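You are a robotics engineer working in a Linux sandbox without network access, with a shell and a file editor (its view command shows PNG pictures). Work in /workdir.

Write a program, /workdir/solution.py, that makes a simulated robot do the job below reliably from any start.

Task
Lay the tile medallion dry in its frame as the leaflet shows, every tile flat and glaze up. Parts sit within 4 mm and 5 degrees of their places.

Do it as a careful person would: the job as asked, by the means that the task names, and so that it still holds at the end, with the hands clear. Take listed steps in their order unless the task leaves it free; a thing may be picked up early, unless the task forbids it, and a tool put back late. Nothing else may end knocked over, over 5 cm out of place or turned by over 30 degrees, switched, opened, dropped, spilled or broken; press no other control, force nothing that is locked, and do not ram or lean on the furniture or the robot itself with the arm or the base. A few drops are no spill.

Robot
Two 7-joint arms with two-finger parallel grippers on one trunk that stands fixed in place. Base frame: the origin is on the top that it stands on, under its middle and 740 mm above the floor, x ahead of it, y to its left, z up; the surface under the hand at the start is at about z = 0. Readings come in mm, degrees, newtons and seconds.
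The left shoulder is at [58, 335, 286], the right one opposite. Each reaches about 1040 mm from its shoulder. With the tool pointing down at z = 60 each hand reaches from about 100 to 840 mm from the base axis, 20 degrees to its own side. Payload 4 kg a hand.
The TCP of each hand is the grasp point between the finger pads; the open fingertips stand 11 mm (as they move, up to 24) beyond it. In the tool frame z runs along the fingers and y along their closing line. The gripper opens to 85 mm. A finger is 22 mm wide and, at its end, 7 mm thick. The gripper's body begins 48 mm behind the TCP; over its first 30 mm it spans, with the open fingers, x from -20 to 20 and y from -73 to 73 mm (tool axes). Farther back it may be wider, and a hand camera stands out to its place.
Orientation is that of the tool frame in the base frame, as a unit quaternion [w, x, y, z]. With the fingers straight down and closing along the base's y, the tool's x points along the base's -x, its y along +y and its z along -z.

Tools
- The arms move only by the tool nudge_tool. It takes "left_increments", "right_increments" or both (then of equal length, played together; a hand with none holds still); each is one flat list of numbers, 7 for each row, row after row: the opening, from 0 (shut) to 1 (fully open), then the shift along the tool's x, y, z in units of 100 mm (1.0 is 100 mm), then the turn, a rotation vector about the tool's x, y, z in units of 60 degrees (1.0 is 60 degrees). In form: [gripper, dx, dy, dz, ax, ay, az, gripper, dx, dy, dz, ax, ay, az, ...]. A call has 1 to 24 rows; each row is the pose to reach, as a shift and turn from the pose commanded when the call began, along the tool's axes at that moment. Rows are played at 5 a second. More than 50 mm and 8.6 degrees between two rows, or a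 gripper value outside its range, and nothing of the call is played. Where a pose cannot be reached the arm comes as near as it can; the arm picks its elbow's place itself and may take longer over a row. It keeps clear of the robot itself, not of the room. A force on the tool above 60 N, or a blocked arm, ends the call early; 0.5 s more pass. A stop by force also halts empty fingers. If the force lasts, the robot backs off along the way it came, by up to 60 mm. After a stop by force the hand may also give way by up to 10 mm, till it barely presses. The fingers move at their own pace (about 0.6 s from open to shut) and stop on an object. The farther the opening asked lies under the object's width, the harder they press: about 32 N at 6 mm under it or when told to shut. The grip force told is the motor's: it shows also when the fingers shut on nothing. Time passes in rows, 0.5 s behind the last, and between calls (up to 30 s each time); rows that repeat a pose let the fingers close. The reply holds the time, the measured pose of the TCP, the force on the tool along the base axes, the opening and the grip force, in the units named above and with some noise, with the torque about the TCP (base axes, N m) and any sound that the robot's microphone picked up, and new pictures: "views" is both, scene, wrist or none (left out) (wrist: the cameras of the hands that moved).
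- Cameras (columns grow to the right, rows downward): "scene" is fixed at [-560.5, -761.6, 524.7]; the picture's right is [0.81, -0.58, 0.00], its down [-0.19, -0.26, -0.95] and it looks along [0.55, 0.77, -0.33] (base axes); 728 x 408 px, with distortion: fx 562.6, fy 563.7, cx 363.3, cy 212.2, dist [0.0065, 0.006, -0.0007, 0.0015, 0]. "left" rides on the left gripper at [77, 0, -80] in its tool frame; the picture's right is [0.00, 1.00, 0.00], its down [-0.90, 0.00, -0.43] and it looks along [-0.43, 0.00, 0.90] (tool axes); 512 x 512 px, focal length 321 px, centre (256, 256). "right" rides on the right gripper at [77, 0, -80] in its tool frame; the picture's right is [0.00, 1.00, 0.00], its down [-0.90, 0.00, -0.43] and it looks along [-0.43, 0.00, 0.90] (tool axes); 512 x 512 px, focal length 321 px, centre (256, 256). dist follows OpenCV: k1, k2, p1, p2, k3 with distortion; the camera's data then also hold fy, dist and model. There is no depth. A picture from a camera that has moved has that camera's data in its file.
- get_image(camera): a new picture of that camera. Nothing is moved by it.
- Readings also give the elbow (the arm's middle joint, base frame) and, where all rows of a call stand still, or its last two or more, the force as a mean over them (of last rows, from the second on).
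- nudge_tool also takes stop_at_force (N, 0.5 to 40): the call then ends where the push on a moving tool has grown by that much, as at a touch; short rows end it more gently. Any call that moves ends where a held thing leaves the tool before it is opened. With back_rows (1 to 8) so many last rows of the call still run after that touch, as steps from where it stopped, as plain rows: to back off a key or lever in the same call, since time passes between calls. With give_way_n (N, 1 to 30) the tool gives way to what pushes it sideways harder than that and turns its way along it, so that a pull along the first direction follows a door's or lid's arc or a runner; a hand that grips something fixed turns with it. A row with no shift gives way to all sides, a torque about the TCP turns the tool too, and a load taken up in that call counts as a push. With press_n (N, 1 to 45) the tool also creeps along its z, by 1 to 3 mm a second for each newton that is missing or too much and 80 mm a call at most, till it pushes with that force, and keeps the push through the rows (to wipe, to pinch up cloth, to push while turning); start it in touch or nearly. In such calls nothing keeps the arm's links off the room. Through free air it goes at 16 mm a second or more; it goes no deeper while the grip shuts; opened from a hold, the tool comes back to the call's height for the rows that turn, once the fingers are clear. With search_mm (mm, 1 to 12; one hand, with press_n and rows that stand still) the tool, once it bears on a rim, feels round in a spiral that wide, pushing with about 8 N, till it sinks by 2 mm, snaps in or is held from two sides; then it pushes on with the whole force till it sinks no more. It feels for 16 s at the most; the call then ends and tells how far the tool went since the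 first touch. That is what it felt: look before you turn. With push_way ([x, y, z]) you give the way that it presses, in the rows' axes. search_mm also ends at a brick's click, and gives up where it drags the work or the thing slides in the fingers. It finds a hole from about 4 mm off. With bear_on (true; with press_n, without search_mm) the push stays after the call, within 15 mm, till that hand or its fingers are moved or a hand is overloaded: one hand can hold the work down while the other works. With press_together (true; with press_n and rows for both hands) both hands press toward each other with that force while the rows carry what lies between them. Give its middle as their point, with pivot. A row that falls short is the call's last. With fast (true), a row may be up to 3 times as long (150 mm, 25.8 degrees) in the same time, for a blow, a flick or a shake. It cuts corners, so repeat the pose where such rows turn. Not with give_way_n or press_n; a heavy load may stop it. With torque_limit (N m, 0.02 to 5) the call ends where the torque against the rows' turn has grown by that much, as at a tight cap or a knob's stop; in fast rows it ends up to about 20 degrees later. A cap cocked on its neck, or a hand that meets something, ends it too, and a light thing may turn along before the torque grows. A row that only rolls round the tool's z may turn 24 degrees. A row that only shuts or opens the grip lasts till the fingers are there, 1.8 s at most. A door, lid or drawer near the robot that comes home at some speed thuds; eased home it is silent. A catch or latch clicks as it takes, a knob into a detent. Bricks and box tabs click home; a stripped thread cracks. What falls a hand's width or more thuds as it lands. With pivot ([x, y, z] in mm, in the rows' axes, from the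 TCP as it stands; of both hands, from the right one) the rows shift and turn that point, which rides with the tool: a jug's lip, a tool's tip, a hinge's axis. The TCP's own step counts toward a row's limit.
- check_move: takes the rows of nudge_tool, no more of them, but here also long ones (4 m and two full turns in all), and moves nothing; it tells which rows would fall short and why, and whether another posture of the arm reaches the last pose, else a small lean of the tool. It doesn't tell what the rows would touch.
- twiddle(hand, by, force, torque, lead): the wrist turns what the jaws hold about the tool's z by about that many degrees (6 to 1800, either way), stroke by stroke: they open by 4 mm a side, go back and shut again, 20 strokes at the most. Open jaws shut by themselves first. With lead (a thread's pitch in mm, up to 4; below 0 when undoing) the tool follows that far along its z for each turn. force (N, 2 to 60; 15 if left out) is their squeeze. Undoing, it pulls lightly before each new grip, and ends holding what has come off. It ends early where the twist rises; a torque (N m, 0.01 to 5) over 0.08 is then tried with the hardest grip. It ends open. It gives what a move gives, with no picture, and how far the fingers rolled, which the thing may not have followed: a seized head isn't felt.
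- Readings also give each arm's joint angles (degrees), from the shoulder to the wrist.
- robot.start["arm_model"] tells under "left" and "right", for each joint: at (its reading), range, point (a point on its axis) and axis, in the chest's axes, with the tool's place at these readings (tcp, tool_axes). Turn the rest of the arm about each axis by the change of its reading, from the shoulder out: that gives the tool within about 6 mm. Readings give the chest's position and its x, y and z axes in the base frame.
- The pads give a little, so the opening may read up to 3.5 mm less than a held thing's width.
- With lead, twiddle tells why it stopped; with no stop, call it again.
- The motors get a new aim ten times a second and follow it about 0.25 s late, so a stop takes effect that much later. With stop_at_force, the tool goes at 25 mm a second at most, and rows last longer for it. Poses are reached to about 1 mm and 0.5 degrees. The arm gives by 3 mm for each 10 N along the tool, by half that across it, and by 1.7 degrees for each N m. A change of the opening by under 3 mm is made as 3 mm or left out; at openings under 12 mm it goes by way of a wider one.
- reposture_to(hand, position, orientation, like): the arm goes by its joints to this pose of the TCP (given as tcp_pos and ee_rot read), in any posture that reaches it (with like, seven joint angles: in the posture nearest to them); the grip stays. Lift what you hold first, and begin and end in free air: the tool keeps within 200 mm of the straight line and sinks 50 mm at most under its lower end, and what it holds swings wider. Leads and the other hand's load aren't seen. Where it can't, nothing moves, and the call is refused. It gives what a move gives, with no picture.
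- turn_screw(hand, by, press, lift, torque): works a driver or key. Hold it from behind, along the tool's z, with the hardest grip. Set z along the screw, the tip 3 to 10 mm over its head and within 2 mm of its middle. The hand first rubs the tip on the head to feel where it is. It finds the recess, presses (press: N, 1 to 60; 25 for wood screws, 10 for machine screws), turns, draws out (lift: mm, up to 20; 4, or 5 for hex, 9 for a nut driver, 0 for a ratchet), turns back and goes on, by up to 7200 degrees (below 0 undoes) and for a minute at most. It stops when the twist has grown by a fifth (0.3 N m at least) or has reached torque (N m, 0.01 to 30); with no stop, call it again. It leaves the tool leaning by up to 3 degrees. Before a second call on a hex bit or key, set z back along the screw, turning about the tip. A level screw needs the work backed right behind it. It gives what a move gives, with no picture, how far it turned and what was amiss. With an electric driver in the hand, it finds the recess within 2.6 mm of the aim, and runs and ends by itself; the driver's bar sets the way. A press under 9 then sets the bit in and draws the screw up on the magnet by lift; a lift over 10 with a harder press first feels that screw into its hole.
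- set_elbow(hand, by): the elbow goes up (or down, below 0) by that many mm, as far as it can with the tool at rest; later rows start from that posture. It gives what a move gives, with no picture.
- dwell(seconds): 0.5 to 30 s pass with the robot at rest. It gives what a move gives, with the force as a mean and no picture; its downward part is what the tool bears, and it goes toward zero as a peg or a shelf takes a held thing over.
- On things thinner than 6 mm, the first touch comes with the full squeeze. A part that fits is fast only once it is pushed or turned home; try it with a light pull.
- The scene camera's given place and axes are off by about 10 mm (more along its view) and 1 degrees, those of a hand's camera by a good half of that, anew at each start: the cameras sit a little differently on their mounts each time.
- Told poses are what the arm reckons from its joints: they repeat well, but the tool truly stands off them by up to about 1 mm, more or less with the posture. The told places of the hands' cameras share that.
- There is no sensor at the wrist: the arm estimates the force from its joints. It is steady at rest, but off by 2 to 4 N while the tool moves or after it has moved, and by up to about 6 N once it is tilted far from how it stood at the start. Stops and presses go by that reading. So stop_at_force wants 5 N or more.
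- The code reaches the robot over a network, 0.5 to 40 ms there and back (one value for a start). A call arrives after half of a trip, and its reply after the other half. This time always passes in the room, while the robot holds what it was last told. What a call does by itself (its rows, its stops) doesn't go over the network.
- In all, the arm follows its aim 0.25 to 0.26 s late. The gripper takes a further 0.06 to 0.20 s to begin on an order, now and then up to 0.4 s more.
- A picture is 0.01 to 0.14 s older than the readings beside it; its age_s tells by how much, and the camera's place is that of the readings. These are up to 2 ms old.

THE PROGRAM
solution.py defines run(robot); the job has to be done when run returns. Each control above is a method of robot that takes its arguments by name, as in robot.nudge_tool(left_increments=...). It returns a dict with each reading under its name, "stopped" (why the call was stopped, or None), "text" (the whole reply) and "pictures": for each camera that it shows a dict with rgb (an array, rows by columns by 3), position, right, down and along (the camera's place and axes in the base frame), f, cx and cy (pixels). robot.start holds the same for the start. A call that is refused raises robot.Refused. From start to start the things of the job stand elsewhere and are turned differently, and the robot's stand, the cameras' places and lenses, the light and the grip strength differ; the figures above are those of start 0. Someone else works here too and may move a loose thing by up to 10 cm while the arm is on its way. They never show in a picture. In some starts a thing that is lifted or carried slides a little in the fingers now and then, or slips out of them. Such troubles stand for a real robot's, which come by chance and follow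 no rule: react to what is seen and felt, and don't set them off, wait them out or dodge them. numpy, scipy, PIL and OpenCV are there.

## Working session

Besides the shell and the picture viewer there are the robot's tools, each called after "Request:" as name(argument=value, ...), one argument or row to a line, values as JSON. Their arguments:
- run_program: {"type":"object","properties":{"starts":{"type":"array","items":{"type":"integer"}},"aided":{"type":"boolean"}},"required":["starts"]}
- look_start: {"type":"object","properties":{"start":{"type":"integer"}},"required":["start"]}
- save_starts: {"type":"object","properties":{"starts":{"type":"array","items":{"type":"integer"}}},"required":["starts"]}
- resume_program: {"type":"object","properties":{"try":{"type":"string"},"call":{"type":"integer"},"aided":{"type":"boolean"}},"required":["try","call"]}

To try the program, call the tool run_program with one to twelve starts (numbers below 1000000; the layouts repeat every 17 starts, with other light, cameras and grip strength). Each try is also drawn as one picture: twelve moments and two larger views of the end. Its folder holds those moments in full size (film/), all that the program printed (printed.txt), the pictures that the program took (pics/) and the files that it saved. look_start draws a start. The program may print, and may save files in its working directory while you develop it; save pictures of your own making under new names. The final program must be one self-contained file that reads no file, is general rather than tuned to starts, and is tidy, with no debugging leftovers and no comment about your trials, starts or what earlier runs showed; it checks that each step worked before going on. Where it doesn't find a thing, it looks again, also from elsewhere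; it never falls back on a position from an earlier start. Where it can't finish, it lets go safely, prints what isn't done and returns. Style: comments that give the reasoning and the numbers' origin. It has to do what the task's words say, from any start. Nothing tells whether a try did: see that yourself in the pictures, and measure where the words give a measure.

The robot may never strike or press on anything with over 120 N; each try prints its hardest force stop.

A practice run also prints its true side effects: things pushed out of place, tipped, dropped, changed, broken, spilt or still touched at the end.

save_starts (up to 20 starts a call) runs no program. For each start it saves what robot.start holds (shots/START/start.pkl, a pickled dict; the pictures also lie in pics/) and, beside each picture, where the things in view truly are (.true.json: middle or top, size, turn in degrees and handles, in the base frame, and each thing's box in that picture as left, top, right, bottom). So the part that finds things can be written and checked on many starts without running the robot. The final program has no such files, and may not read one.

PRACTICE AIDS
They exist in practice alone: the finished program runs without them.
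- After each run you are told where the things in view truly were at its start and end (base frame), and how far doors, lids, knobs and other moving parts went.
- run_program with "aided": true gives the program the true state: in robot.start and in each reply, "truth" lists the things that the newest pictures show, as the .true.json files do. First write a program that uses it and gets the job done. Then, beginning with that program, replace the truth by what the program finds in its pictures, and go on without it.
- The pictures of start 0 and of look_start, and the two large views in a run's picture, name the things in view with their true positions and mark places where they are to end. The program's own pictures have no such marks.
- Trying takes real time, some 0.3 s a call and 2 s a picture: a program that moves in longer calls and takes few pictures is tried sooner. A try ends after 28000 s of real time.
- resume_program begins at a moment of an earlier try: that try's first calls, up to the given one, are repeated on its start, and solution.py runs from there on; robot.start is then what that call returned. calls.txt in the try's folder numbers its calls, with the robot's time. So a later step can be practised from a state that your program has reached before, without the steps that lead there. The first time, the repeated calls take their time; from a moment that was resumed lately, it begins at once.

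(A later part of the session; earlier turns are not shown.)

```bash
cd /workdir && cat src/00_head.py src/10_vision.py
```

```text
"""Lay the tile medallion dry in its frame, in the order of the leaflet's steps.

Units are mm, degrees and newtons; places are in the base frame unless a comment says otherwise.

The joints of the medallion are about 1 mm wide, which is less than the arms and the cameras are
off. So each hand camera is first calibrated on the frame, heights are felt for with the
fingertips, and a tile is steered to its place by pictures that show it together with the frame.
"""
import itertools
import math
from collections import namedtuple

import cv2
import numpy as np
from scipy.ndimage import gaussian_filter1d
from scipy.optimize import least_squares, linprog
from scipy.spatial.transform import Rotation

# ---------------------------------------------------------------------------------------------
# The kit
# ---------------------------------------------------------------------------------------------

# Length, width, height, and the radius to which the top edges are rounded.
Size = namedtuple("Size", "length width height rounding")
SIZES = {
    "green": Size(99.0, 49.0, 10.0, 1.0),
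    "cream": Size(99.0, 49.0, 10.0, 1.0),
    "star": Size(49.0, 49.0, 10.0, 1.0),
    "pencil": Size(163.0, 13.0, 20.0, 4.0),
}
TOPPLED = Size(163.0, 20.0, 13.0, 3.0)  # a pencil tile on its side

# The frame: half widths of its opening, of its rails' outside and of the board under them, and
# the heights of its floor and of the rails' top over the table.
INNER, OUTER, BOARD = 90.0, 110.0, 113.0
FLOOR, RIM = 12.0, 20.0

# The leaflet's steps 2 to 8. u runs to the right and v toward the rail marked TOP, from the
# frame's middle; turn is the direction of the tile's length. The wall tiles lie on a 50 mm grid
# round the star, and each pencil tile runs into one corner. home is the way, in u and v, to what a
# tile will lie against: the wall tiles laid before it, or for a pencil tile that corner.
Slot = namedtuple("Slot", "name kind u v turn home")
SLOTS = (
    Slot("upper green tile", "green", 25.0, 50.0, 0.0, (0, 0)),
    Slot("star tile", "star", 0.0, 0.0, 90.0, (0, 1)),
    Slot("left cream tile", "cream", -50.0, 25.0, 90.0, (1, 0)),
    Slot("lower green tile", "green", -25.0, -50.0, 0.0, (0, 1)),
    Slot("right cream tile", "cream", 50.0, -25.0, 90.0, (-1, 1)),
    Slot("top pencil tile", "pencil", 7.0, 82.0, 0.0, (1, 1)),
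    Slot("left pencil tile", "pencil", -82.0, 7.0, 90.0, (-1, 1)),
    Slot("bottom pencil tile", "pencil", -7.0, -82.0, 0.0, (-1, -1)),
    Slot("right pencil tile", "pencil", 82.0, -7.0, 90.0, (1, -1)),
)

# The leaflet is an A3 sheet that leans back on a foot.
LEAFLET_WIDTH, LEAFLET_DEPTH, LEAFLET_HEIGHT, LEAFLET_LEAN = 420.0, 193.0, 265.0, 27.0


class Trouble(Exception):
    """A step did not work; the message says what was seen or felt."""


class Bump(Trouble):
    """An arm met something where there should have been free air."""


# ---------------------------------------------------------------------------------------------
# Geometry
# ---------------------------------------------------------------------------------------------

UP = np.array([0.0, 0.0, 1.0])
FINGERS_DOWN = np.diag([-1.0, 1.0, -1.0])


def wrap(angle, period=360.0):
    return (angle + period / 2) % period - period / 2


def ramp(value, zero, one):
    return np.clip((value - zero) / (one - zero), 0.0, 1.0)


def turned(yaw, pitch=0.0, roll=0.0):
    return Rotation.from_euler("ZYX", [yaw, pitch, roll], degrees=True).as_matrix()


class Pose:
    """A place p and axes R (as columns)."""

    def __init__(self, p, R):
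        self.p, self.R = np.array(p, float), np.array(R, float)

    @staticmethod
    def level(x, y, z, yaw):
        return Pose([x, y, z], turned(yaw))

    @staticmethod
    def tool(p, yaw, pitch=0.0, roll=0.0):
        """Fingers down at yaw 0, with the camera on the -x side; pitch swings them toward it."""
        return Pose(p, turned(yaw, pitch, roll) @ FINGERS_DOWN)

    def __mul__(self, other):
        return Pose(self.p + self.R @ other.p, self.R @ other.R)

    def __call__(self, points):
        return np.asarray(points, float) @ self.R.T + self.p

    def inverse(self):
        return Pose(-self.R.T @ self.p, self.R.T)

    def shifted(self, by):
        return Pose(self.p + by, self.R)

    def at_height(self, z):
        return Pose([self.p[0], self.p[1], z], self.R)

    def varied(self, x):
        """Shifted by x[:3] along its own axes and turned about them by the vector x[3:]."""
        return self * Pose(x[:3], Rotation.from_rotvec(x[3:], degrees=True).as_matrix())

    def spun(self, turn):
        return self.varied([0, 0, 0, 0, 0, turn])

    def toward(self, other, share):
        step = self.inverse() * other
        return self.varied(share * np.r_[step.p, Rotation.from_matrix(step.R).as_rotvec(degrees=True)])

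    def flattened(self, z):
        return Pose.level(self.p[0], self.p[1], z, self.yaw)

    @property
    def yaw(self):
        return math.degrees(math.atan2(self.R[1, 0], self.R[0, 0]))

    @property
    def tilt(self):
        return math.degrees(math.acos(min(1.0, abs(self.R[2, 2]))))

    @property
    def tool_angles(self):
        return Rotation.from_matrix(self.R @ FINGERS_DOWN).as_euler("ZYX", degrees=True)


def angle_between(a, b):
    return math.degrees(Rotation.from_matrix(a.R.T @ b.R).magnitude())


def box_corners(xs, ys, zs):
    return np.array(list(itertools.product(xs, ys, zs)), float)


def plan_distance(points, pose, length, width):
    """How far points lie outside a rectangle, seen from above (below 0 inside it)."""
    local = np.abs(pose.flattened(0).inverse()(points)[..., :2]) - [length / 2, width / 2]
    return np.linalg.norm(np.maximum(local, 0), axis=-1) + np.minimum(local.max(-1), 0)


def tip_reach(opening):
    """How far the fingertips stand beyond the TCP: 24 mm shut, 11 mm open, on a 60 mm link."""
    return math.sqrt(60.0 ** 2 - (opening / 2 - 5.0) ** 2) - 35.8


def finger_points(opening):
    """In the tool's axes: the pads' corners, the fingers' backs, and the links behind them."""
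    gap, tip = opening / 2, tip_reach(opening)
    one = np.vstack([box_corners((-11, 0, 11), (gap, gap + 7), (tip, tip - 15)),
                     box_corners((-9, 9), (gap + 14,), (tip - 6,)),
                     box_corners((-20, 0, 20), (gap + 20, gap + 38), (tip - 38,))])
    return np.vstack([one, one * [1, -1, 1]])


def tip_height(tool, opening):
    return tool(finger_points(opening))[:, 2].min()


def place_all(poses, points):
    """The same points carried by each of many poses."""
    P, R = np.array([pose.p for pose in poses]), np.array([pose.R for pose in poses])
    return P[:, None] + np.einsum("nij,kj->nki", R, points)


class Tile:
    """A tile as last seen. Its pose is the middle of its underside, with x along its length."""

    def __init__(self, kind, pose, score=1.0, toppled=False):
        self.kind, self.pose, self.score, self.toppled = kind, pose, score, toppled
        self.period = 90 if kind == "star" else 180  # the turn that leaves it looking the same
        self.fallen = False  # it has slipped from the fingers, and may lie on anything
        self.vague = False  # its colour shows, but its edges could not be measured

    @property
    def size(self):
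        return TOPPLED if self.toppled else SIZES[self.kind]

    def at(self, pose):
        return Tile(self.kind, pose, self.score, self.toppled)

    def moved(self, by):
        return self.at(by * self.pose)

    def offset(self, pose):
        """How far it is from a pose, seen from above, in mm and in degrees."""
        return np.linalg.norm((self.pose.p - pose.p)[:2]), abs(wrap(self.pose.yaw - pose.yaw, self.period))

    def footprint(self, margin, step):
        """Points that cover its underside and a margin round it, in its own axes."""
        xs, ys = (np.linspace(-half, half, math.ceil(2 * half / step) + 1)
                  for half in (self.size.length / 2 + margin, self.size.width / 2 + margin))
        return box_corners(xs, ys, (0,))

    def corners(self):
        length, width, height, _ = self.size
        return self.pose(box_corners((-length / 2, length / 2), (-width / 2, width / 2), (0, height)))

    def distance(self, points):
        return plan_distance(points, self.pose, self.size.length, self.size.width)


# ---------------------------------------------------------------------------------------------
# Pictures
# ---------------------------------------------------------------------------------------------

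# Pictures are balanced so that the blue table top has this colour; that cancels the cast and the
# brightness of each camera, and all colour limits below are relative to it.
TABLE_RGB = np.array([105.0, 125.0, 147.0], np.float32)

# Per kind, weights on red, green and blue that make it brighter than what it may lie next to.
# Glare adds white, which weights that sum to 0 cancel. Brown needs a second set against wood.
CONTRAST = {
    "green": [(-0.7, 1.2, -0.5)],
    "cream": [(0.2, 1.0, -0.4)],
    "star": [(-0.5, -0.4, 0.9)],
    "pencil": [(1.0, -0.8, -0.2), (-0.2, -0.5, 0.7)],
    "wood": [(1.0, 0.0, -0.4)],
}


class Camera:
    """A hand camera: where it is told to be on the tool, and how far it is off that."""

    def __init__(self, picture, tool):
        self.mount = tool.inverse() * told_pose(picture)
        self.error = np.zeros(6)
        self.calibrated = False
        self.table_rgb = TABLE_RGB

    def balance(self, views):
        """Take the table's colour as the commonest one on the table just before the robot."""
        x, y = np.meshgrid(np.arange(120, 480, 6.0), np.arange(-360, 360, 6.0))
        points = np.stack([x, y, 0 * x], -1).reshape(-1, 3)
        samples = []
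        for view in views:
            uv = view.project(points)
            u, v = uv[view.shows(uv)].round().astype(int).T
            samples.append(cv2.blur(view.raw, (3, 3))[v, u])
        logs = np.log(np.vstack(samples) + 4.0)
        hue = logs[:, [0, 2]] - logs[:, [1]]
        mode = np.median(hue, axis=0)
        for radius in (0.15, 0.1, 0.06, 0.06):
            near = np.linalg.norm(hue - mode, axis=1) < radius
            mode = hue[near].mean(0)
        self.table_rgb = (np.exp(np.median(logs[near], axis=0)) - 4.0).astype(np.float32)


def told_pose(picture):
    axes = np.array([picture["right"], picture["down"], picture["along"]]).T
    return Pose(picture["position"], Rotation.from_matrix(axes).as_matrix())


class View:
    """One picture of a hand camera."""

    def __init__(self, camera, picture, opening):
        self.camera, self.opening = camera, opening
        self.raw = np.asarray(picture["rgb"], np.float32)
        self.told = told_pose(picture)
        self.tool = self.told * camera.mount.inverse()
        self.f = float(picture["f"])
        self.centre = np.array([picture["cx"], picture["cy"]]) - 0.5
        self.refresh()

    def refresh(self):
        """Take up the camera's latest calibration, and mask the gripper."""
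        self.pose = self.told.varied(self.camera.error)
        self.rgb = self.raw * (TABLE_RGB / self.camera.table_rgb)
        self.open = np.ones(self.raw.shape[:2], np.uint8)
        self._classes = None
        gap, tip = self.opening / 2, tip_reach(self.opening)
        slack = 1.2 if self.camera.calibrated else 7.0
        self.hide(self.tool(box_corners((-38, 38), (-45, 45), (-70, -52))))
        for side in (-1, 1):
            pad = box_corners((-11 - slack, 11 + slack), (gap - slack, gap + 7 + slack), (tip - 39, tip + slack))
            back = box_corners((-9 - slack, 9 + slack), (gap + 6, gap + 15 + slack), (tip - 39, tip - 5))
            links = np.vstack([box_corners((-20, 20), (gap + 1 - slack, gap + 38), (tip - 38 + slack,)),
                               box_corners((-20, 20), (5, 75), (-55,))])
            for part in (pad, back, links):
                self.hide(self.tool(part * [1, side, 1]))

    def hide(self, corners, mask=None):
        uv = np.clip(self.project(corners), -3000, 3000).round().astype(np.int32)
        cv2.fillConvexPoly(self.open if mask is None else mask, cv2.convexHull(uv), 0)

    def project(self, points, pose=None):
        pose = pose or self.pose
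        q = (np.asarray(points, float) - pose.p) @ pose.R
        return q[..., :2] / np.maximum(q[..., 2:], 1.0) * self.f + self.centre

    def shows(self, uv, mask=None):
        mask = self.open if mask is None else mask
        rows, columns = mask.shape
        u, v = uv[..., 0], uv[..., 1]
        inside = (u > 2) & (v > 2) & (u < columns - 3) & (v < rows - 3)
        return inside & (mask[np.clip(v, 0, rows - 1).astype(int), np.clip(u, 0, columns - 1).astype(int)] > 0)

    def sample(self, image, points):
        """The image at a two-dimensional array of points, and which of them it shows."""
        uv = np.clip(self.project(points), -9, 9999).astype(np.float32)
        return cv2.remap(image, uv, None, cv2.INTER_LINEAR), self.shows(uv)

    def classes(self):
        """For each material, from 0 to 1, how much each pixel looks like it."""
        if self._classes is None:
            logs = np.log((cv2.GaussianBlur(self.rgb, (0, 0), 0.8) + 4.0) / (TABLE_RGB + 4.0))
            red, light, blue = logs[..., 0] - logs[..., 1], logs[..., 1], logs[..., 2] - logs[..., 1]
            # Against the table, (red, blue) is about (-0.3, -0.35) for green, (0.2, -0.3) for
            # cream, (0.45, -0.6) for wood, (0.5, -0.2) for brown and (0.15, -0.16) for grey.
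            # Glare draws each of them toward grey.
            wood = ramp(red, 0.25, 0.35) * ramp(blue, -0.33, -0.43)
            self._classes = {
                "table": ramp(np.hypot(red, blue), 0.16, 0.10) * ramp(light, -1.5, -1.2),
                "wood": wood * ramp(light, -0.9, -0.6),
                "green": ramp(blue, -0.08, -0.16) * ramp(red, 0.08, 0.01),
                "cream": ramp(blue, -0.12, -0.2) * ramp(red, 0.06, 0.12) * (1 - wood) * ramp(light, -0.05, 0.15),
                "pencil": ramp(red, 0.14, 0.26) * (1 - wood) * ramp(light, 0.3, 0.1) * ramp(red + blue, -0.05, 0.05),
                "blue": ramp(blue, 0.07, 0.16),
                "white": ramp(light, 0.1, 0.35),
            }
        return self._classes


class Grid:
    """A level raster, rows along y and columns along x, on which pictures are laid out."""

    def __init__(self, low, high, cell):
        self.low, self.cell = np.array(low, float), cell
        self.xy = np.stack(np.meshgrid(np.arange(low[0], high[0], cell), np.arange(low[1], high[1], cell)), -1)

    def points(self, z):
        return np.dstack([self.xy, np.full(self.xy.shape[:2], z)])

    def best_pose(self, layers, yaws, score):
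        """Where and how turned a pattern of boxes fits best, as (score, x, y, yaw).

        score is given a function mean(layer, length, width, dx, dy), which averages a layer over a
        box of the pattern for all of the pattern's places at once.
        """
        rows, columns = self.xy.shape[:2]
< truncated lines 358-395 >
... as a square ring of wood, or None. Its turn is known to a quarter only."""
    grid = work_area(4.0)
    wood, seen = 0.0, 0.01
    for view in views:
        layer, shown = view.sample(view.classes()["wood"], grid.points(RIM))
        wood, seen = wood + layer * shown, seen + shown

    def score(mean):
        sides = [mean(0, 2 * INNER, 20, 0, s * 100) for s in (-1, 1)] + [mean(0, 20, 2 * INNER, s * 100) for s in (-1, 1)]
        return (np.mean(sides, 0) + np.min(sides, 0)) / 2 - mean(0, 150, 150)

    fit, x, y, yaw = grid.best_pose([wood / seen], np.arange(0, 90, 2.0), score)
    return Pose.level(x, y, 0, yaw) if fit > 0.25 else None


def turn_to_top(frame, views):
    """The frame's pose turned so that its y points at the rail with the dark lettering."""
    u, v = np.meshgrid(np.arange(-36, 36, 0.5), np.arange(INNER + 4, OUTER - 4, 0.5))
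    strip = np.dstack([u, v, np.full(u.shape, RIM)])
    choices = [frame.spun(turn) for turn in (0, 90, 180, 270)]
    ink = []
    for choice in choices:
        shares = [0.0]
        for view in views:
            red, shown = view.sample(view.rgb[..., 0], choice(strip))
            if shown.all():
                shares.append(np.mean(red < 0.62 * np.percentile(red, 70)))
        ink.append(np.median(shares[1:] or shares))
    order = np.argsort(ink)
    if ink[order[-1]] < ink[order[-2]] + 0.04:
        return None
    return choices[order[-1]]


class Table:
    """Where pictures show the table bare, and its whole top as the convex hull of that."""

    def __init__(self, views):
        self.grid = work_area(4.0)
        self.bare = np.zeros(self.grid.xy.shape[:2], np.float32)
        for view in views:
            layer, shown = view.sample(view.classes()["table"], self.grid.points(0))
            self.bare = np.maximum(self.bare, layer * shown)
        solid = cv2.morphologyEx((self.bare > 0.5).astype(np.uint8), cv2.MORPH_OPEN, np.ones((7, 7), np.uint8))
        outlines, _ = cv2.findContours(solid, cv2.RETR_EXTERNAL, cv2.CHAIN_APPROX_SIMPLE)
        self.top = np.zeros_like(solid)
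        if outlines:
            cv2.fillConvexPoly(self.top, cv2.convexHull(max(outlines, key=cv2.contourArea)), 1)

    def holds(self, points):
        cells = np.round((points[..., :2] - self.grid.low) / self.grid.cell).astype(int)
        inside = np.clip(cells, 0, np.array(self.top.shape[::-1]) - 1)
        return (self.top[inside[..., 1], inside[..., 0]] > 0) & np.all(cells == inside, -1)


def find_leaflet(table, frame):
    """The middle of the leaflet's lower edge, with x pointing out of its face, or None.

    It is the patch of its size that hides the table while the table shows before and beside it.
    """
    def score(mean):
        before = mean(0, 16, LEAFLET_WIDTH, 12)
        behind = mean(0, 24, LEAFLET_WIDTH - 10, -14) + mean(0, 110, LEAFLET_WIDTH - 10, -60)
        beside = [mean(0, 50, 24, -25, s * (LEAFLET_WIDTH / 2 + 16)) for s in (-1, 1)]
        frame_before = mean(1, 400, 440, 320) > 1e-4
        return ((before + beside[0] + beside[1]) / 3 - behind) * frame_before

    # It stands to be read by one who works at the frame, so the frame's middle lies before it.
    middle = np.linalg.norm(table.grid.xy - frame.p[:2], axis=-1) < 10
    fit, x, y, yaw = table.grid.best_pose([table.bare, middle], np.arange(0, 360, 2.0), score)
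    return Pose.level(x, y, 0, yaw) if fit > 0.55 else None


def find_tiles(view, kind, grid, ground, allowed, known):
    """The tiles of a kind that a picture shows, lying at the ground's height in a raster's allowed cells.

    known lists the corners of tiles of that kind that are not wanted; a wanted one may overlap them.
    """
    found = []
    length, width, height, _ = SIZES[kind]
    points = grid.points(ground + (height if kind != "pencil" else 0.7 * height))
    glaze, shown = view.sample(view.classes()["blue" if kind == "star" else kind], points)
    white = view.sample(view.classes()["white"], points)[0] * shown
    unknown = np.ones_like(view.open)
    for corners in known:
        view.hide(corners, unknown)
    unknown = view.sample(unknown, points)[0]
    glaze, overlap = glaze * shown * allowed * unknown, glaze * shown * (1 - unknown)
    blobs = cv2.morphologyEx((glaze > 0.5).astype(np.uint8), cv2.MORPH_CLOSE, np.ones((3, 3), np.uint8))
    _, labels, stats, _ = cv2.connectedComponentsWithStats(blobs)

    def score(mean):
        around = ring_mean(mean, 0, length + 4, width + 6, 8)
        if kind == "star":  # a blue border, and white in the middle
            return np.minimum(ring_mean(mean, 0, 37, 37, 6) / 0.85, 1.6 * mean(1, 22, 22)) - around
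        return mean(0, length - 2, width - 2) + 0.6 * mean(2, length - 2, width - 2) - around

    for label, (column, row, columns, rows, cells) in enumerate(stats):
        share = cells * grid.cell ** 2 / (length * width)
        if label == 0 or not 0.25 < share < 6:
            continue
        pad = int((20 if share > 0.8 else 50) / grid.cell)
        window = np.s_[max(row - pad, 0):row + rows + pad, max(column - pad, 0):column + columns + pad]
        xy = grid.xy[window]
        patch = Grid(xy[0, 0], xy[-1, -1] + grid.cell / 2, grid.cell)
        rest = glaze[window] * cv2.dilate((labels[window] == label).astype(np.uint8), np.ones((3, 3), np.uint8))
        # Tiles of one kind that touch make one blob: take them out of it one by one.
        for _ in range(3):
            layers = [rest, white[window], overlap[window]]
            yaw = patch.best_pose(layers, np.arange(0, 90 if kind == "star" else 180, 5.0), score)[3]
            fit, x, y, yaw = patch.best_pose(layers, yaw + np.arange(-3, 3.1, 1.0), score)
            if fit < 0.55:
                break
            tile = Tile(kind, Pose.level(x, y, 0, yaw), fit)
            covered = tile.distance(patch.points(0)) < 3
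            tile.pose = tile.pose.at_height(np.mean(ground[window][covered]))
            rest = rest * ~covered
            if view.shows(view.project(tile.corners())).mean() < 0.9:
                tile.score -= 0.3
            found.append(tile)
            if rest.sum() * grid.cell ** 2 < 0.5 * length * width:
                break
    return found


# ---------------------------------------------------------------------------------------------
# Measuring things by their edges, to a few tenths of a millimetre
# ---------------------------------------------------------------------------------------------

# Points on a thing's edges in its own axes, the level way out of it there, and the edge's number.
Outline = namedtuple("Outline", "points outward side")
Fit = namedtuple("Fit", "pose support seen misfit marks")


def join_edges(edges):
    """An outline from (outward direction, distance from the middle, height, half length) each."""
    points, outward, side = [], [], []
    for number, (normal, distance, z, half) in enumerate(edges):
        normal = np.array(normal, float)
        along = np.linspace(-half, half, max(7, int(half / 1.5)))
        points.append(normal * distance + UP * z + np.outer(along, np.cross(UP, normal)))
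        outward.append(np.tile(normal, (len(along), 1)))
        side.append(np.full(len(along), number))
    return Outline(np.vstack(points), np.vstack(outward), np.concatenate(side))


SIDES = ((1, 0, 0), (0, 1, 0), (-1, 0, 0), (0, -1, 0))
FRAME_OUTLINE = join_edges([(side, OUTER, RIM, OUTER - 4) for side in SIDES]
                           + [(-np.array(side), -INNER, RIM, INNER - 4) for side in SIDES])


def tile_outline(tile, view, feet):
    """A tile's rounded top edges where the view grazes them; with feet, a side in view counts too."""
    length, width, height, radius = tile.size
    eye = tile.pose.inverse()(view.pose.p)
    edges = []
    for side in SIDES:
        distance, half = (length / 2, width / 2) if side[0] else (width / 2, length / 2)
        graze = math.atan2(distance - eye @ side, eye[2] - height)
        if graze < 0:
            edges.append((side, distance, 0.0 if feet else height - radius, half - radius - 1))
        else:
            edges.append((side, distance - radius * (1 - math.cos(graze)),
                          height - radius * (1 - math.sin(graze)), half - radius - 1))
    return join_edges(edges)


def trace_edges(view, kind, mask, pose, outline, reach):
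    """Look across each outline point, up to reach pixels off, for the steepest fall in contrast."""
    uv = view.project(pose(outline.points))
    along = view.project(pose(outline.points + np.cross(UP, outline.outward))) - uv
    along /= np.linalg.norm(along, axis=1, keepdims=True) + 1e-9
    normal = along[:, ::-1] * [1, -1]
    normal *= np.sign(np.sum((view.project(pose(outline.points + outline.outward)) - uv) * normal, 1))[:, None]
    offsets = np.arange(-reach - 3, reach + 3.01, 0.25)
    across = uv[:, None] + normal[:, None] * offsets[:, None]
    profile = np.mean([cv2.remap(view.rgb, np.clip(across + along[:, None] * step, -9, 9999).astype(np.float32), None,
                                 cv2.INTER_LINEAR, borderMode=cv2.BORDER_REPLICATE) for step in (-2, -1, 0, 1, 2)], 0)
    fall = np.max(-4 * gaussian_filter1d(profile @ np.array(CONTRAST[kind]).T, 2.5, axis=1, order=1), axis=2)
    peaks = (fall >= np.roll(fall, 1, 1)) & (fall > np.roll(fall, -1, 1)) & (np.abs(offsets) <= reach)
    best = np.argmax(fall * peaks * np.exp(-0.5 * (offsets / reach) ** 2), axis=1).clip(1, len(offsets) - 2)
    rows = np.arange(len(uv))
    before, peak, after = fall[rows, best - 1], fall[rows, best], fall[rows, best + 1]
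    offset = offsets[best] + 0.125 * np.clip((after - before) / (2 * peak - before - after + 1e-6), -1, 1)
    spots = uv + normal * offset[:, None]
    shown = view.shows(uv + 2 * normal, mask) & view.shows(uv - 2 * normal, mask)
    # The grain alone makes falls of up to about 1.5 grey levels a pixel.
    return spots, normal, shown, shown & view.shows(spots, mask) & peaks[rows, best] & (peak > 2.0)


def fit_outline(view, kind, pose, outline, spread, reach, hidden=()):
    """Move an outline from pose onto the picture's edges.

    spread is how far the pose may be off along and about each of its axes, and reach how far its
    edges may be, in mm. hidden lists the corners of things in the way. The result tells, edge by
    edge, how many points are in view and what share of these lies on an edge of the picture.
    """
    mask = view.open.copy()
    for corners in hidden:
        view.hide(corners, mask)
    scale = view.f / np.linalg.norm(pose.p - view.pose.p)
    # Rounded edges blur by 0.6 mm, and a pencil tile's flanks mirror their surroundings for twice that.
    blur = max(1.2, scale * (1.3 if kind == "pencil" else 0.65))
    # An edge's points share their errors, so each edge counts as one point good to a third of that.
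    weight = 3 / blur / np.sqrt(np.bincount(outline.side))[outline.side]
    spread, x = np.array(spread, float), np.zeros(6)
    for reach in np.maximum(reach * scale / np.array([1, 2, 4, 8]), 1.5 + blur):
        spots, normal, shown, good = trace_edges(view, kind, mask, pose.varied(x), outline, reach)

        def misses(x):
            return np.sum((view.project(pose.varied(x)(outline.points)) - spots) * normal, 1)

        for width in np.maximum(reach / np.array([1.5, 3, 4]), blur):
            miss = misses(x)
            slope = np.stack([(misses(x + step) - miss) / 0.01 for step in np.eye(6) * 0.01], 1)
            trust = good * weight ** 2 / (1 + (miss / width) ** 2) ** 2
            x -= np.linalg.solve(slope.T * trust @ slope + np.diag(spread ** -2),
                                 slope.T * trust @ miss + x / spread ** 2)
    on_edge = good & (np.abs(misses(x)) < blur)
    seen = np.bincount(outline.side, shown)
    support = np.bincount(outline.side, on_edge) / np.maximum(seen, 1)
    off = np.where(good, np.minimum(np.abs(misses(x)), 1.5 * blur), 1.5 * blur)
    misfit = np.sum(shown * (weight * off) ** 2) + np.sum((x / spread) ** 2)
    return Fit(pose.varied(x), support, seen, misfit, (outline.points[on_edge], spots[on_edge], normal[on_edge]))


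def fit_tile(view, tile, spread, reach, hidden=()):
    """A side that faces the camera may look like the glaze or lie in shadow, so try it both ways."""
    fits = [fit_outline(view, tile.kind, tile.pose, tile_outline(tile, view, feet), spread, reach, hidden)
            for feet in (True, False)]
    return min(fits, key=lambda fit: fit.misfit)


def glaze_side(view, tile):
    """1 or -1: along which way of its y a toppled pencil tile has its glazed top.

    The lowest 3 mm of its flanks are bare clay, which is lighter and redder than the glaze.
    """
    x, y = np.meshgrid(np.arange(-75, 75, 2.0), np.arange(7.0, 9.5, 0.5))
    clay = []
    for side in (1, -1):
        rgb, shown = view.sample(view.rgb, tile.pose(np.dstack([x, -side * y, np.full(x.shape, 11.5)])))
        clay.append(np.median((rgb @ [2.0, 0.0, -1.0])[shown]) if shown.any() else 0.0)
    return 1 if clay[0] > clay[1] else -1


def mean_support(fit):
    return np.sum(fit.support * (fit.seen >= 4)) / max(np.sum(fit.seen >= 4), 1)


def quality(fit):
    """The mean support of the edges in view; 0 unless they pin the thing down both ways."""
    support = fit.support * (fit.seen >= 4)
    return mean_support(fit) if min(support[0::2].max(), support[1::2].max()) >= 0.5 else 0.0


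def calibrate(views, frame):
    """Find each camera's error on its mount from pictures of the frame with the hand turned.

    Returns the frame's pose, or None if the pictures are too few or do not agree.
    """
    marks = []
    for view in views:
        fit = fit_outline(view, "wood", frame, FRAME_OUTLINE, (15, 15, 15, 2, 2, 3), 22)
        fit = fit_outline(view, "wood", fit.pose, FRAME_OUTLINE, (8, 8, 8, 2, 2, 2), 7)
        if quality(fit) > 0.6 and np.sum(fit.support * fit.seen > 15) >= 5:
            marks.append((view, *fit.marks))
    used = [view.camera for view, *_ in marks]
    cameras = list(dict.fromkeys(view.camera for view in views))
    if any(used.count(camera) < 3 for camera in cameras):
        return None

    def unpack(x):
        return frame.varied([x[0], x[1], 0, 0, 0, x[2]]), dict(zip(cameras, x[3:].reshape(-1, 6)))

    def misses(x):
        pose, errors = unpack(x)
        each = [np.sum((view.project(pose(points), view.told.varied(errors[view.camera])) - spots) * normal, 1)
                for view, points, spots, normal in marks]
        # A mount is good to about 6 mm and 0.6 degrees; that settles what the pictures leave open.
        return np.concatenate(each + [2 * error / [6, 6, 10, 0.6, 0.6, 0.6] for error in errors.values()])

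    result = least_squares(misses, np.concatenate([np.zeros(3)] + [camera.error for camera in cameras]), loss="soft_l1")
    if np.median(np.abs(result.fun)) > 1.5:
        return None
    frame, errors = unpack(result.x)
    for camera in cameras:
        camera.error, camera.calibrated = errors[camera], True
    return frame
```

```bash
cd /workdir && sed -n 135,182p src/10_vision.py; cat src/20_arm.py
```

```text
        score is given a function mean(layer, length, width, dx, dy), which averages a layer over a
        box of the pattern for all of the pattern's places at once.
        """
        rows, columns = self.xy.shape[:2]
        side = int(math.hypot(rows, columns)) + 2
        best = (-math.inf, 0.0, 0.0, 0.0)
        for yaw in yaws:
            back = np.zeros((2, 3))
            back[:, :2] = turned(yaw)[:2, :2]
            back[:, 2] = np.array([columns, rows]) / 2 - back[:, :2] @ [side / 2, side / 2]
            upright = [cv2.warpAffine(layer.astype(np.float32), back, (side, side),
                                      flags=cv2.INTER_LINEAR | cv2.WARP_INVERSE_MAP) for layer in layers]

            def mean(layer, length, width, dx=0.0, dy=0.0):
                box = tuple(2 * int(extent / self.cell / 2) + 1 for extent in (length, width))
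                means = cv2.blur(upright[layer], box, borderType=cv2.BORDER_CONSTANT)
                return np.roll(means, (-round(dy / self.cell), -round(dx / self.cell)), (0, 1))

            _, top, _, where = cv2.minMaxLoc(score(mean))
            if top > best[0]:
                best = (top, *(self.low + self.cell * (back @ [*where, 1])), yaw)
        return best


def work_area(cell):
    """All of the table that the arms can get at."""
    return Grid((-200, -900), (1200, 900), cell)


def ring_mean(mean, layer, length, width, band):
    """The mean over a band round a box."""
    inner, outer = length * width, (length + 2 * band) * (width + 2 * band)
    return (mean(layer, length + 2 * band, width + 2 * band) * outer
            - mean(layer, length, width) * inner) / (outer - inner)


# ---------------------------------------------------------------------------------------------
# Finding things by their colour and shape, to a few millimetres
# ---------------------------------------------------------------------------------------------

def find_frame(views):
    """The frame as a square ring of wood, or None. Its turn is known to a quarter only."""
    grid = work_area(4.0)
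    wood, seen = 0.0, 0.01
    for view in views:
        layer, shown = view.sample(view.classes()["wood"], grid.points(RIM))
        wood, seen = wood + layer * shown, seen + shown
# ---------------------------------------------------------------------------------------------
# The arms
# ---------------------------------------------------------------------------------------------

FULL_OPENING = 85.0
# The force reading wanders by up to 4 N in motion; a touch has to stand out from that.
TOUCH_FORCE = 6.0
# Nothing low stands higher than a laid pencil tile, at 32 mm.
PASSING_HEIGHT = 40.0

# Balls that cover a hand behind its fingers, as x, y, z and radius in the tool's axes: knuckles,
# palm, camera with its bracket, and the wrist up to its joint.
HAND_BALLS = np.array([
    (0, 48, -50, 22), (0, -48, -50, 22), (0, 0, -85, 42), (0, 0, -130, 42), (80, 0, -92, 30), (50, 0, -115, 25),
    (50, 0, -165, 35), (0, 0, -180, 42), (0, 0, -240, 45), (0, 0, -305, 52)], float)
# The fingers' corners, open and shut.
FINGER_CORNERS = np.vstack([box_corners((-11, 11), (-50, 50), (11, -15)), box_corners((-11, 11), (0,), (24,))])
LINK_RADIUS = 48.0
# The mast between the arms: a foot of 100 mm across with a plate on it, and a pole that leans back.
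MAST_BALLS = np.array([(0, 0, 20, 52), (0, 0, 65, 52), (-10, 0, 130, 30), (-25, 0, 200, 30),
                       (-45, 0, 290, 30), (-65, 0, 380, 30), (-85, 0, 470, 30)], float)


class Body:
    """The robot with its latest readings, and what its arms have to keep clear of."""

    def __init__(self, robot):
        self.robot = robot
        self.reading = dict(robot.start)
        self.leaflet = None
        self.table = None
        self.arms = {hand: Arm(self, hand) for hand in ("left", "right")}

    def call(self, control, **arguments):
        try:
            reply = getattr(self.robot, control)(**arguments)
        except self.robot.Refused as refusal:
            raise Trouble(f"{control} was refused: {refusal}")
        self.reading.update(reply)
        return reply

    def other(self, arm):
        return self.arms["left" if arm.hand == "right" else "right"]

    def clearance(self, points, own=None):
        """How far points are from the mast, the leaflet and the arms' pedestals.

        Each arm but own is taken to be at rest, with its upper arm standing over its pedestal.
        """
        gaps = [np.min(np.linalg.norm(points[..., None, :] - MAST_BALLS[:, :3], axis=-1) - MAST_BALLS[:, 3], -1)]
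        for arm in self.arms.values():
            off = points - arm.shoulder
            over = np.maximum(off[..., 2] - (0 if arm is own else arm.upper), 0)
            gaps.append(np.hypot(np.linalg.norm(off[..., :2], axis=-1), over) - LINK_RADIUS)
        if self.leaflet is not None:
            x, y, z = np.moveaxis(self.leaflet.inverse()(points), -1, 0)
            lean = math.radians(LEAFLET_LEAN)
            before = np.maximum(x * math.cos(lean) + z * math.sin(lean), z - LEAFLET_HEIGHT)
            before = np.maximum(before, -LEAFLET_DEPTH - x)
            beside = np.abs(y) - LEAFLET_WIDTH / 2
            # 8 mm are taken off for the error of its measured place.
            gaps.append(np.hypot(np.maximum(before, 0), np.maximum(beside, 0)) - 8)
        return np.min(gaps, 0)


class Arm:
    """One arm: what it can reach with its elbow up, and how it gets there."""

    def __init__(self, body, hand):
        self.body, self.hand = body, hand
        start = body.robot.start
        model = start["arm_model"][hand]
        chest = Pose(start["chest position"], np.array(start["chest axes"]).T)
        joints = chest(model["point"])
        self.shoulder = np.array([joints[0, 0], joints[0, 1], joints[1, 2]])
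        self.upper = np.linalg.norm(joints[3] - joints[1])
        self.fore = np.linalg.norm(joints[5] - joints[3])
        self.wrist_to_tcp = np.linalg.norm(chest(model["tcp"]) - joints[5])
        self.sense = np.sign(model["axis"][0][2])  # joints 1, 3, 5 and 7 count mirrored on the two arms
        self.outward = np.sign(self.shoulder[1])
        self.aim = self.pose  # the commanded pose, from which rows are counted
        self.asked_opening = self.opening
        self.load = None  # the tile in the fingers, with its pose in the tool's axes
        self.camera = Camera(start["pictures"][hand], self.pose)

    @property
    def pose(self):
        w, x, y, z = self.body.reading[self.hand + "_ee_rot"]
        return Pose(self.body.reading[self.hand + "_tcp_pos"], Rotation.from_quat([x, y, z, w]).as_matrix())

    @property
    def opening(self):
        return self.body.reading[self.hand + "_opening"]

    def look(self):
        reply = self.body.call("get_image", camera=self.hand)
        return View(self.camera, reply["pictures"][self.hand], self.opening)

    # ----- what can be reached

    def heading(self, p):
        return math.degrees(math.atan2(p[1] - self.shoulder[1], p[0] - self.shoulder[0]))

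    def awkwardness(self, p):
        """How far a point is from the middle of the arm's reach."""
        return abs(np.linalg.norm((p - self.shoulder)[:2]) - 480)

    def posture(self, poses):
        """Joint angles, elbows, wrists and reaches for tool poses, with the elbow straight up."""
        P, R = np.array([pose.p for pose in poses]), np.array([pose.R for pose in poses])
        along = R[:, :, 2]
        wrist = P - self.wrist_to_tcp * along
        span = wrist - self.shoulder
        reach, out = np.linalg.norm(span, axis=1), np.hypot(span[:, 0], span[:, 1])
        radial = span * [1, 1, 0] / out[:, None]
        bend = np.arccos(np.clip((reach ** 2 - self.upper ** 2 - self.fore ** 2) / (2 * self.upper * self.fore), -1, 1))
        lean = np.arctan2(out, span[:, 2]) - np.arctan2(self.fore * np.sin(bend), self.upper + self.fore * np.cos(bend))
        elbow = self.shoulder + self.upper * (radial * np.sin(lean)[:, None] + UP * np.cos(lean)[:, None])
        forearm = radial * np.sin(lean + bend)[:, None] + UP * np.cos(lean + bend)[:, None]
        hinge = np.cross(forearm, along)

        def about(axis, a, b):
            return np.arctan2(np.sum(np.cross(a, b) * axis, 1), np.sum(a * b, 1))

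        angles = np.degrees(np.stack([
            self.sense * np.arctan2(span[:, 1], span[:, 0]), lean, 0 * lean, bend,
            -self.sense * about(forearm, np.cross(UP, radial), hinge),
            np.arccos(np.clip(np.sum(forearm * along, 1), -1, 1)),
            -self.sense * about(along, -hinge, R[:, :, 1])], 1))
        return angles, elbow, wrist, reach

    def gaps(self, poses, load=None):
        """For each tool pose, how near hand, forearm or load come to anything tall."""
        _, elbow, wrist, _ = self.posture(poses)
        hand = place_all(poses, HAND_BALLS[:, :3])
        forearm = wrist[:, None] + (elbow - wrist)[:, None] * np.linspace(0.2, 0.8, 4)[:, None]
        small = FINGER_CORNERS if load is None else np.vstack([FINGER_CORNERS, load.corners(), load.pose.p])
        return np.min([np.min(self.body.clearance(hand, self) - HAND_BALLS[:, 3], 1),
                       np.min(self.body.clearance(forearm, self), 1) - LINK_RADIUS,
                       np.min(self.body.clearance(place_all(poses, small), self), 1)], 0)

    def strain(self, poses, passing=False, load=None):
        """For each tool pose 0 if it is easy, more near a limit, and infinity if it cannot be had.

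        Poses that are only passed through may come a little nearer to the limits.
        """
        angles, _, wrist, reach = self.posture(poses)
        hand = place_all(poses, HAND_BALLS[:, :3])
        gap = np.minimum(self.gaps(poses, load), np.min(hand[..., 2] - HAND_BALLS[:, 3], 1) - RIM)
        # Joint 4 ends at a reach of 243 mm and the arm is straight at 735 mm. Near its limits, and
        # from about 140 degrees of joint 7 on, the arm swings its elbow aside by itself.
        give = 1.0 if passing else 0.0
        roll = np.abs(angles[:, 6])
        possible = ((reach > 264 - 6 * give) & (reach < 722 + 5 * give) & (gap > 6 - 5 * give)
                    & (roll < 160 + 8 * give) & (np.abs(angles[:, 0]) < 160) & (np.abs(angles[:, 4]) < 160)
                    & (angles[:, 5] > 20 - 8 * give) & (angles[:, 5] < 110 + 4 * give)
                    & (np.linalg.norm((wrist - self.shoulder)[:, :2], axis=1) > 100))
        strain = (ramp(reach, 310, 264) ** 2 + ramp(reach, 680, 722) ** 2 + 2 * ramp(roll, 105, 160) ** 2
                  + 2 * ramp(gap, 35, 6) ** 2 + ramp(angles[:, 5], 35, 20))
        if self.body.table is not None:  # beyond the table's edge there may be a wall
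            strain += 2 * np.any(~self.body.table.holds(hand) & (hand[..., 0] > self.shoulder[0]), 1)
        return np.where(possible, strain, math.inf)

    def route(self, start, goal, load=None):
        """Tool poses from start to goal, round the shoulder and as low as can be, or None."""
        ends = np.array([[self.heading(pose.p), np.linalg.norm((pose.p - self.shoulder)[:2]), pose.p[2],
                          *pose.tool_angles] for pose in (start, goal)])
        # Of the ways round that lead to the goal's yaw, only one keeps joint 7 within its range.
        roll = -self.sense * np.diff(self.posture([start, goal])[0][:, 6])[0]
        sweep = ends[1, 0] - ends[0, 0] - roll
        ends[1, 3] = ends[0, 3] + sweep + wrap(ends[1, 3] - ends[0, 3] - sweep)
        detours = itertools.product((0, 40, 90, 170, 300), (0, 50, -50, 110, -110, 180, -220))
        best, least = None, math.inf
        for cost, rise, bulge in sorted((4 * rise + abs(bulge), rise, bulge) for rise, bulge in detours):
            if cost >= least:
                break
            s = np.linspace(0, 1, 121)[:, None]
            track = ends[0] + s * (ends[1] - ends[0])
            track[:, 1:3] += np.minimum(1, 1.4 * np.sin(np.pi * s)) * [bulge, rise]
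            heading = np.radians(track[:, 0])
            P = np.c_[self.shoulder[:2] + track[:, 1:2] * np.c_[np.cos(heading), np.sin(heading)], track[:, 2]]
            R = Rotation.from_euler("ZYX", track[:, 3:], degrees=True).as_matrix() @ FINGERS_DOWN
            poses = [Pose(*pair) for pair in zip(P, R)]
            if (np.isfinite(self.strain(poses[3:], True, load)).all()
                    and np.abs(np.diff(self.posture(poses)[0], axis=0)).max() < 20):
                cost += self.hazard(poses, load)
                if cost < least:
                    best, least = poses, cost
        return best

    def hazard(self, track, load):
        """What it costs, in mm of detour, to pass near something or to carry a tile near the table's edge."""
        P, gaps = np.array([pose.p for pose in track]), self.gaps(track, load)
        # An arm in motion lags and cuts corners, so away from its ends a track should keep 40 mm clear.
        wanted = np.min([gaps[end] + np.linalg.norm(P - P[end], axis=1) / 4 for end in (0, -1)], 0).clip(max=40)
        hazard = 30 * np.max(wanted - gaps)
        if load is not None:
            hazard += 300 * ~self.body.table.holds(P[:, None] + box_corners((-40, 40), (-40, 40), (0,))).all()
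        return hazard

    def viewpoint(self, point, distance, yaw, pitch=0.0, aside=0.0):
        """A tool pose, as like the wished one as may be, whose camera sees a point over the fingers."""
        poses, costs = [], []
        for turn, lean, farther in itertools.product((0, 25, -25, 50, -50, 90, -90, 135, -135),
                                                     (0, 15, -15, 30, -30, 45), (1.0, 1.25, 1.6)):
            tool = Pose.tool([0, 0, 0], yaw + turn, pitch + lean)
            camera = tool * self.camera.mount
            poses.append(tool.shifted(point - camera.p - distance * farther * camera.R @ [aside, -0.2, 1]))
            costs.append(abs(turn) / 50 + abs(lean) / 30 + 2 * (farther - 1) if poses[-1].p[2] > 80 else math.inf)
        costs = costs + self.strain(poses)
        return poses[np.argmin(costs)] if np.isfinite(costs.min()) else None

    # ----- moving

    def rows(self, poses, opening):
        rows = []
        for pose in poses:
            step = self.aim.inverse() * pose
            turn = Rotation.from_matrix(step.R).as_rotvec(degrees=True)
            rows += [min(opening / FULL_OPENING, 1.0), *step.p / 100, *turn / 60]
        return {self.hand + "_increments": [float(value) for value in rows]}

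    def follow(self, track, stride=30.0, **options):
        """Move through the poses of track in rows of about stride mm. Returns why it stopped, or None."""
        track = [self.aim] + list(track)
        lengths = [max(np.linalg.norm(b.p - a.p) / stride, angle_between(a, b) / 6.5, 1e-6)
                   for a, b in zip(track, track[1:])]
        marks = np.r_[0, np.cumsum(lengths)]
        poses = []
        for mark in np.linspace(0, marks[-1], math.ceil(marks[-1]) + 1)[1:]:
            i = min(np.searchsorted(marks, mark) - 1, len(lengths) - 1)
            poses.append(track[i].toward(track[i + 1], (mark - marks[i]) / lengths[i]))
        # The last pose is repeated so that the arm has settled when it is read. Calls are kept to
        # 20 rows, which is well short of half a turn.
        poses.append(poses[-1])
        for first in range(0, len(poses), 20):
            part = poses[first:first + 20]
            reply = self.body.call("nudge_tool", **self.rows(part, self.asked_opening), **options)
            self.aim, now = part[-1], self.pose
            if reply["stopped"]:
                nearest = min(part, key=lambda pose: np.linalg.norm(pose.p - now.p) + 3 * angle_between(pose, now))
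                self.aim = Pose(now.p, nearest.R if angle_between(nearest, now) < 1 else now.R)
                return reply["stopped"]
            missed = np.linalg.norm(now.p - self.aim.p), angle_between(now, self.aim)
            if missed[0] > 8 or missed[1] > 4:
                self.aim = now
                raise Trouble(f"the {self.hand} arm fell {missed[0]:.0f} mm and {missed[1]:.0f} degrees short")
        return None

    def move(self, *track, stride=30.0):
        """Move through free air, where any stop is trouble."""
        stopped = self.follow(track, stride)
        now = self.pose
        if not stopped and (np.linalg.norm(now.p - self.aim.p) > 1.8 or angle_between(now, self.aim) > 1.0):
            self.aim = now  # the reckoned aim has drifted from the robot's own
            stopped = self.follow(track[-1:], stride)
        self.raise_if(stopped)

    def raise_if(self, stopped):
        if stopped:
            raise (Trouble if "left the tool" in stopped else Bump)(f"the {self.hand} arm was stopped ({stopped})")

    def trim(self, goal):
        """Make a small move as exactly as can be. The joints stick till their aim is about 1 mm off."""
        for _ in range(3):
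            self.raise_if(self.follow([goal], 5.0))
            if np.linalg.norm(self.pose.p - goal.p) < 0.7 and angle_between(self.pose, goal) < 0.45:
                return
            self.aim = self.aim.toward(self.pose, 0.5)

    def rise(self, by):
        if by > 0:
            self.move(self.aim.shifted(UP * by), stride=12.0)

    def clear_up(self, height=PASSING_HEIGHT):
        """Rise till the fingers and their load can pass over everything on the table."""
        lowest = tip_height(self.aim, self.opening)
        if self.load is not None:
            lowest = min(lowest, self.aim(self.load.corners())[:, 2].min())
        self.rise(height - lowest)

    def feel(self, goal):
        """Move straight toward goal until something is touched; tells whether it was.

        A touch that comes early is tried once more, since the force reading may have misled.
        """
        for _ in range(2):
            stopped = self.follow([goal], 4.0, stop_at_force=TOUCH_FORCE)
            if not stopped or not self.holds_load() or np.linalg.norm(self.pose.p - goal.p) < 5.5:
                break
        return bool(stopped)

    def holds_load(self):
        """False if there should be a tile in the fingers, but they are not as far apart as it is wide."""
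        return self.load is None or self.opening > SIZES[self.load.kind].width - 4

    def set_fingers(self, opening):
        """Open or shut, with a second of rest: 0.6 s for the way and up to 0.6 s of delay."""
        self.asked_opening = max(opening, 0.0)
        self.body.call("nudge_tool", **self.rows([self.aim] * 5, self.asked_opening))

    def falls_short(self, track):
        """Whether the robot's own check, which knows its body best, objects to a track."""
        return "would fall short" in self.body.call("check_move", **self.rows(track, self.asked_opening))["text"]

    def swing(self, goal):
        """Go to a pose by the joints, ending with the elbow up. The hand may stray on the way."""
        x, y, z, w = Rotation.from_matrix(goal.R).as_quat()
        reply = self.body.call("reposture_to", hand=self.hand, position=[float(c) for c in goal.p],
                               orientation=[float(c) for c in (w, x, y, z)],
                               like=[float(angle) for angle in self.posture([goal])[0][0]])
        self.aim = self.pose if reply["stopped"] else goal
        self.raise_if(reply["stopped"])

    def overlook(self, heading, radius, pitch):
        """A pose well above the leaflet, with the camera outward; heading counts to the arm's own side."""
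        heading *= self.outward
        return Pose.tool(self.shoulder * [1, 1, 0] + turned(heading) @ [radius, 0, 420.0], heading + 180, pitch)

    @property
    def rest(self):
        return self.overlook(40, 300, 0)

    def elbow_astray(self):
        return np.linalg.norm(self.posture([self.pose])[1][0] - self.body.reading[self.hand + "_elbow"]) > 90

    def park(self):
        if np.linalg.norm(self.aim.p - self.rest.p) < 5 and not self.elbow_astray():
            return
        self.clear_up()
        track = None if self.elbow_astray() else self.route(self.aim, self.rest, self.load)
        if track:
            self.move(*track, stride=40.0)
            return
        # Back out along the fingers and go up, out of the way of all that a swing might meet.
        start = self.aim.varied([0, 0, -40, 0, 0, 0]) if self.aim.p[2] < 150 else self.aim
        inward = (self.shoulder - start.p) * [1, 1, 0]
        inward *= max(0.0, 1 - 520 / np.linalg.norm(inward))
        self.move(start, start.shifted(inward).at_height(max(start.p[2], 400.0)))
        self.swing(self.rest)

    def travel(self, goal, alone=True):
        """Go to a pose in free air; if alone, the other arm is put out of the way first."""
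        if alone:
            self.body.other(self).park()
        self.clear_up()
        if self.load is None and self.elbow_astray():
            self.park()
        track = self.route(self.aim, goal, self.load)
        if track is None and self.load is None:
            self.park()
            track = self.route(self.aim, goal)
        if track is None:
            raise Trouble(f"the {self.hand} arm has no way to {goal.p.round()}")
        self.move(*track, stride=40.0 if self.load is None else 25.0)
        if self.elbow_astray():
            self.body.call("set_elbow", hand=self.hand, by=300.0)
```

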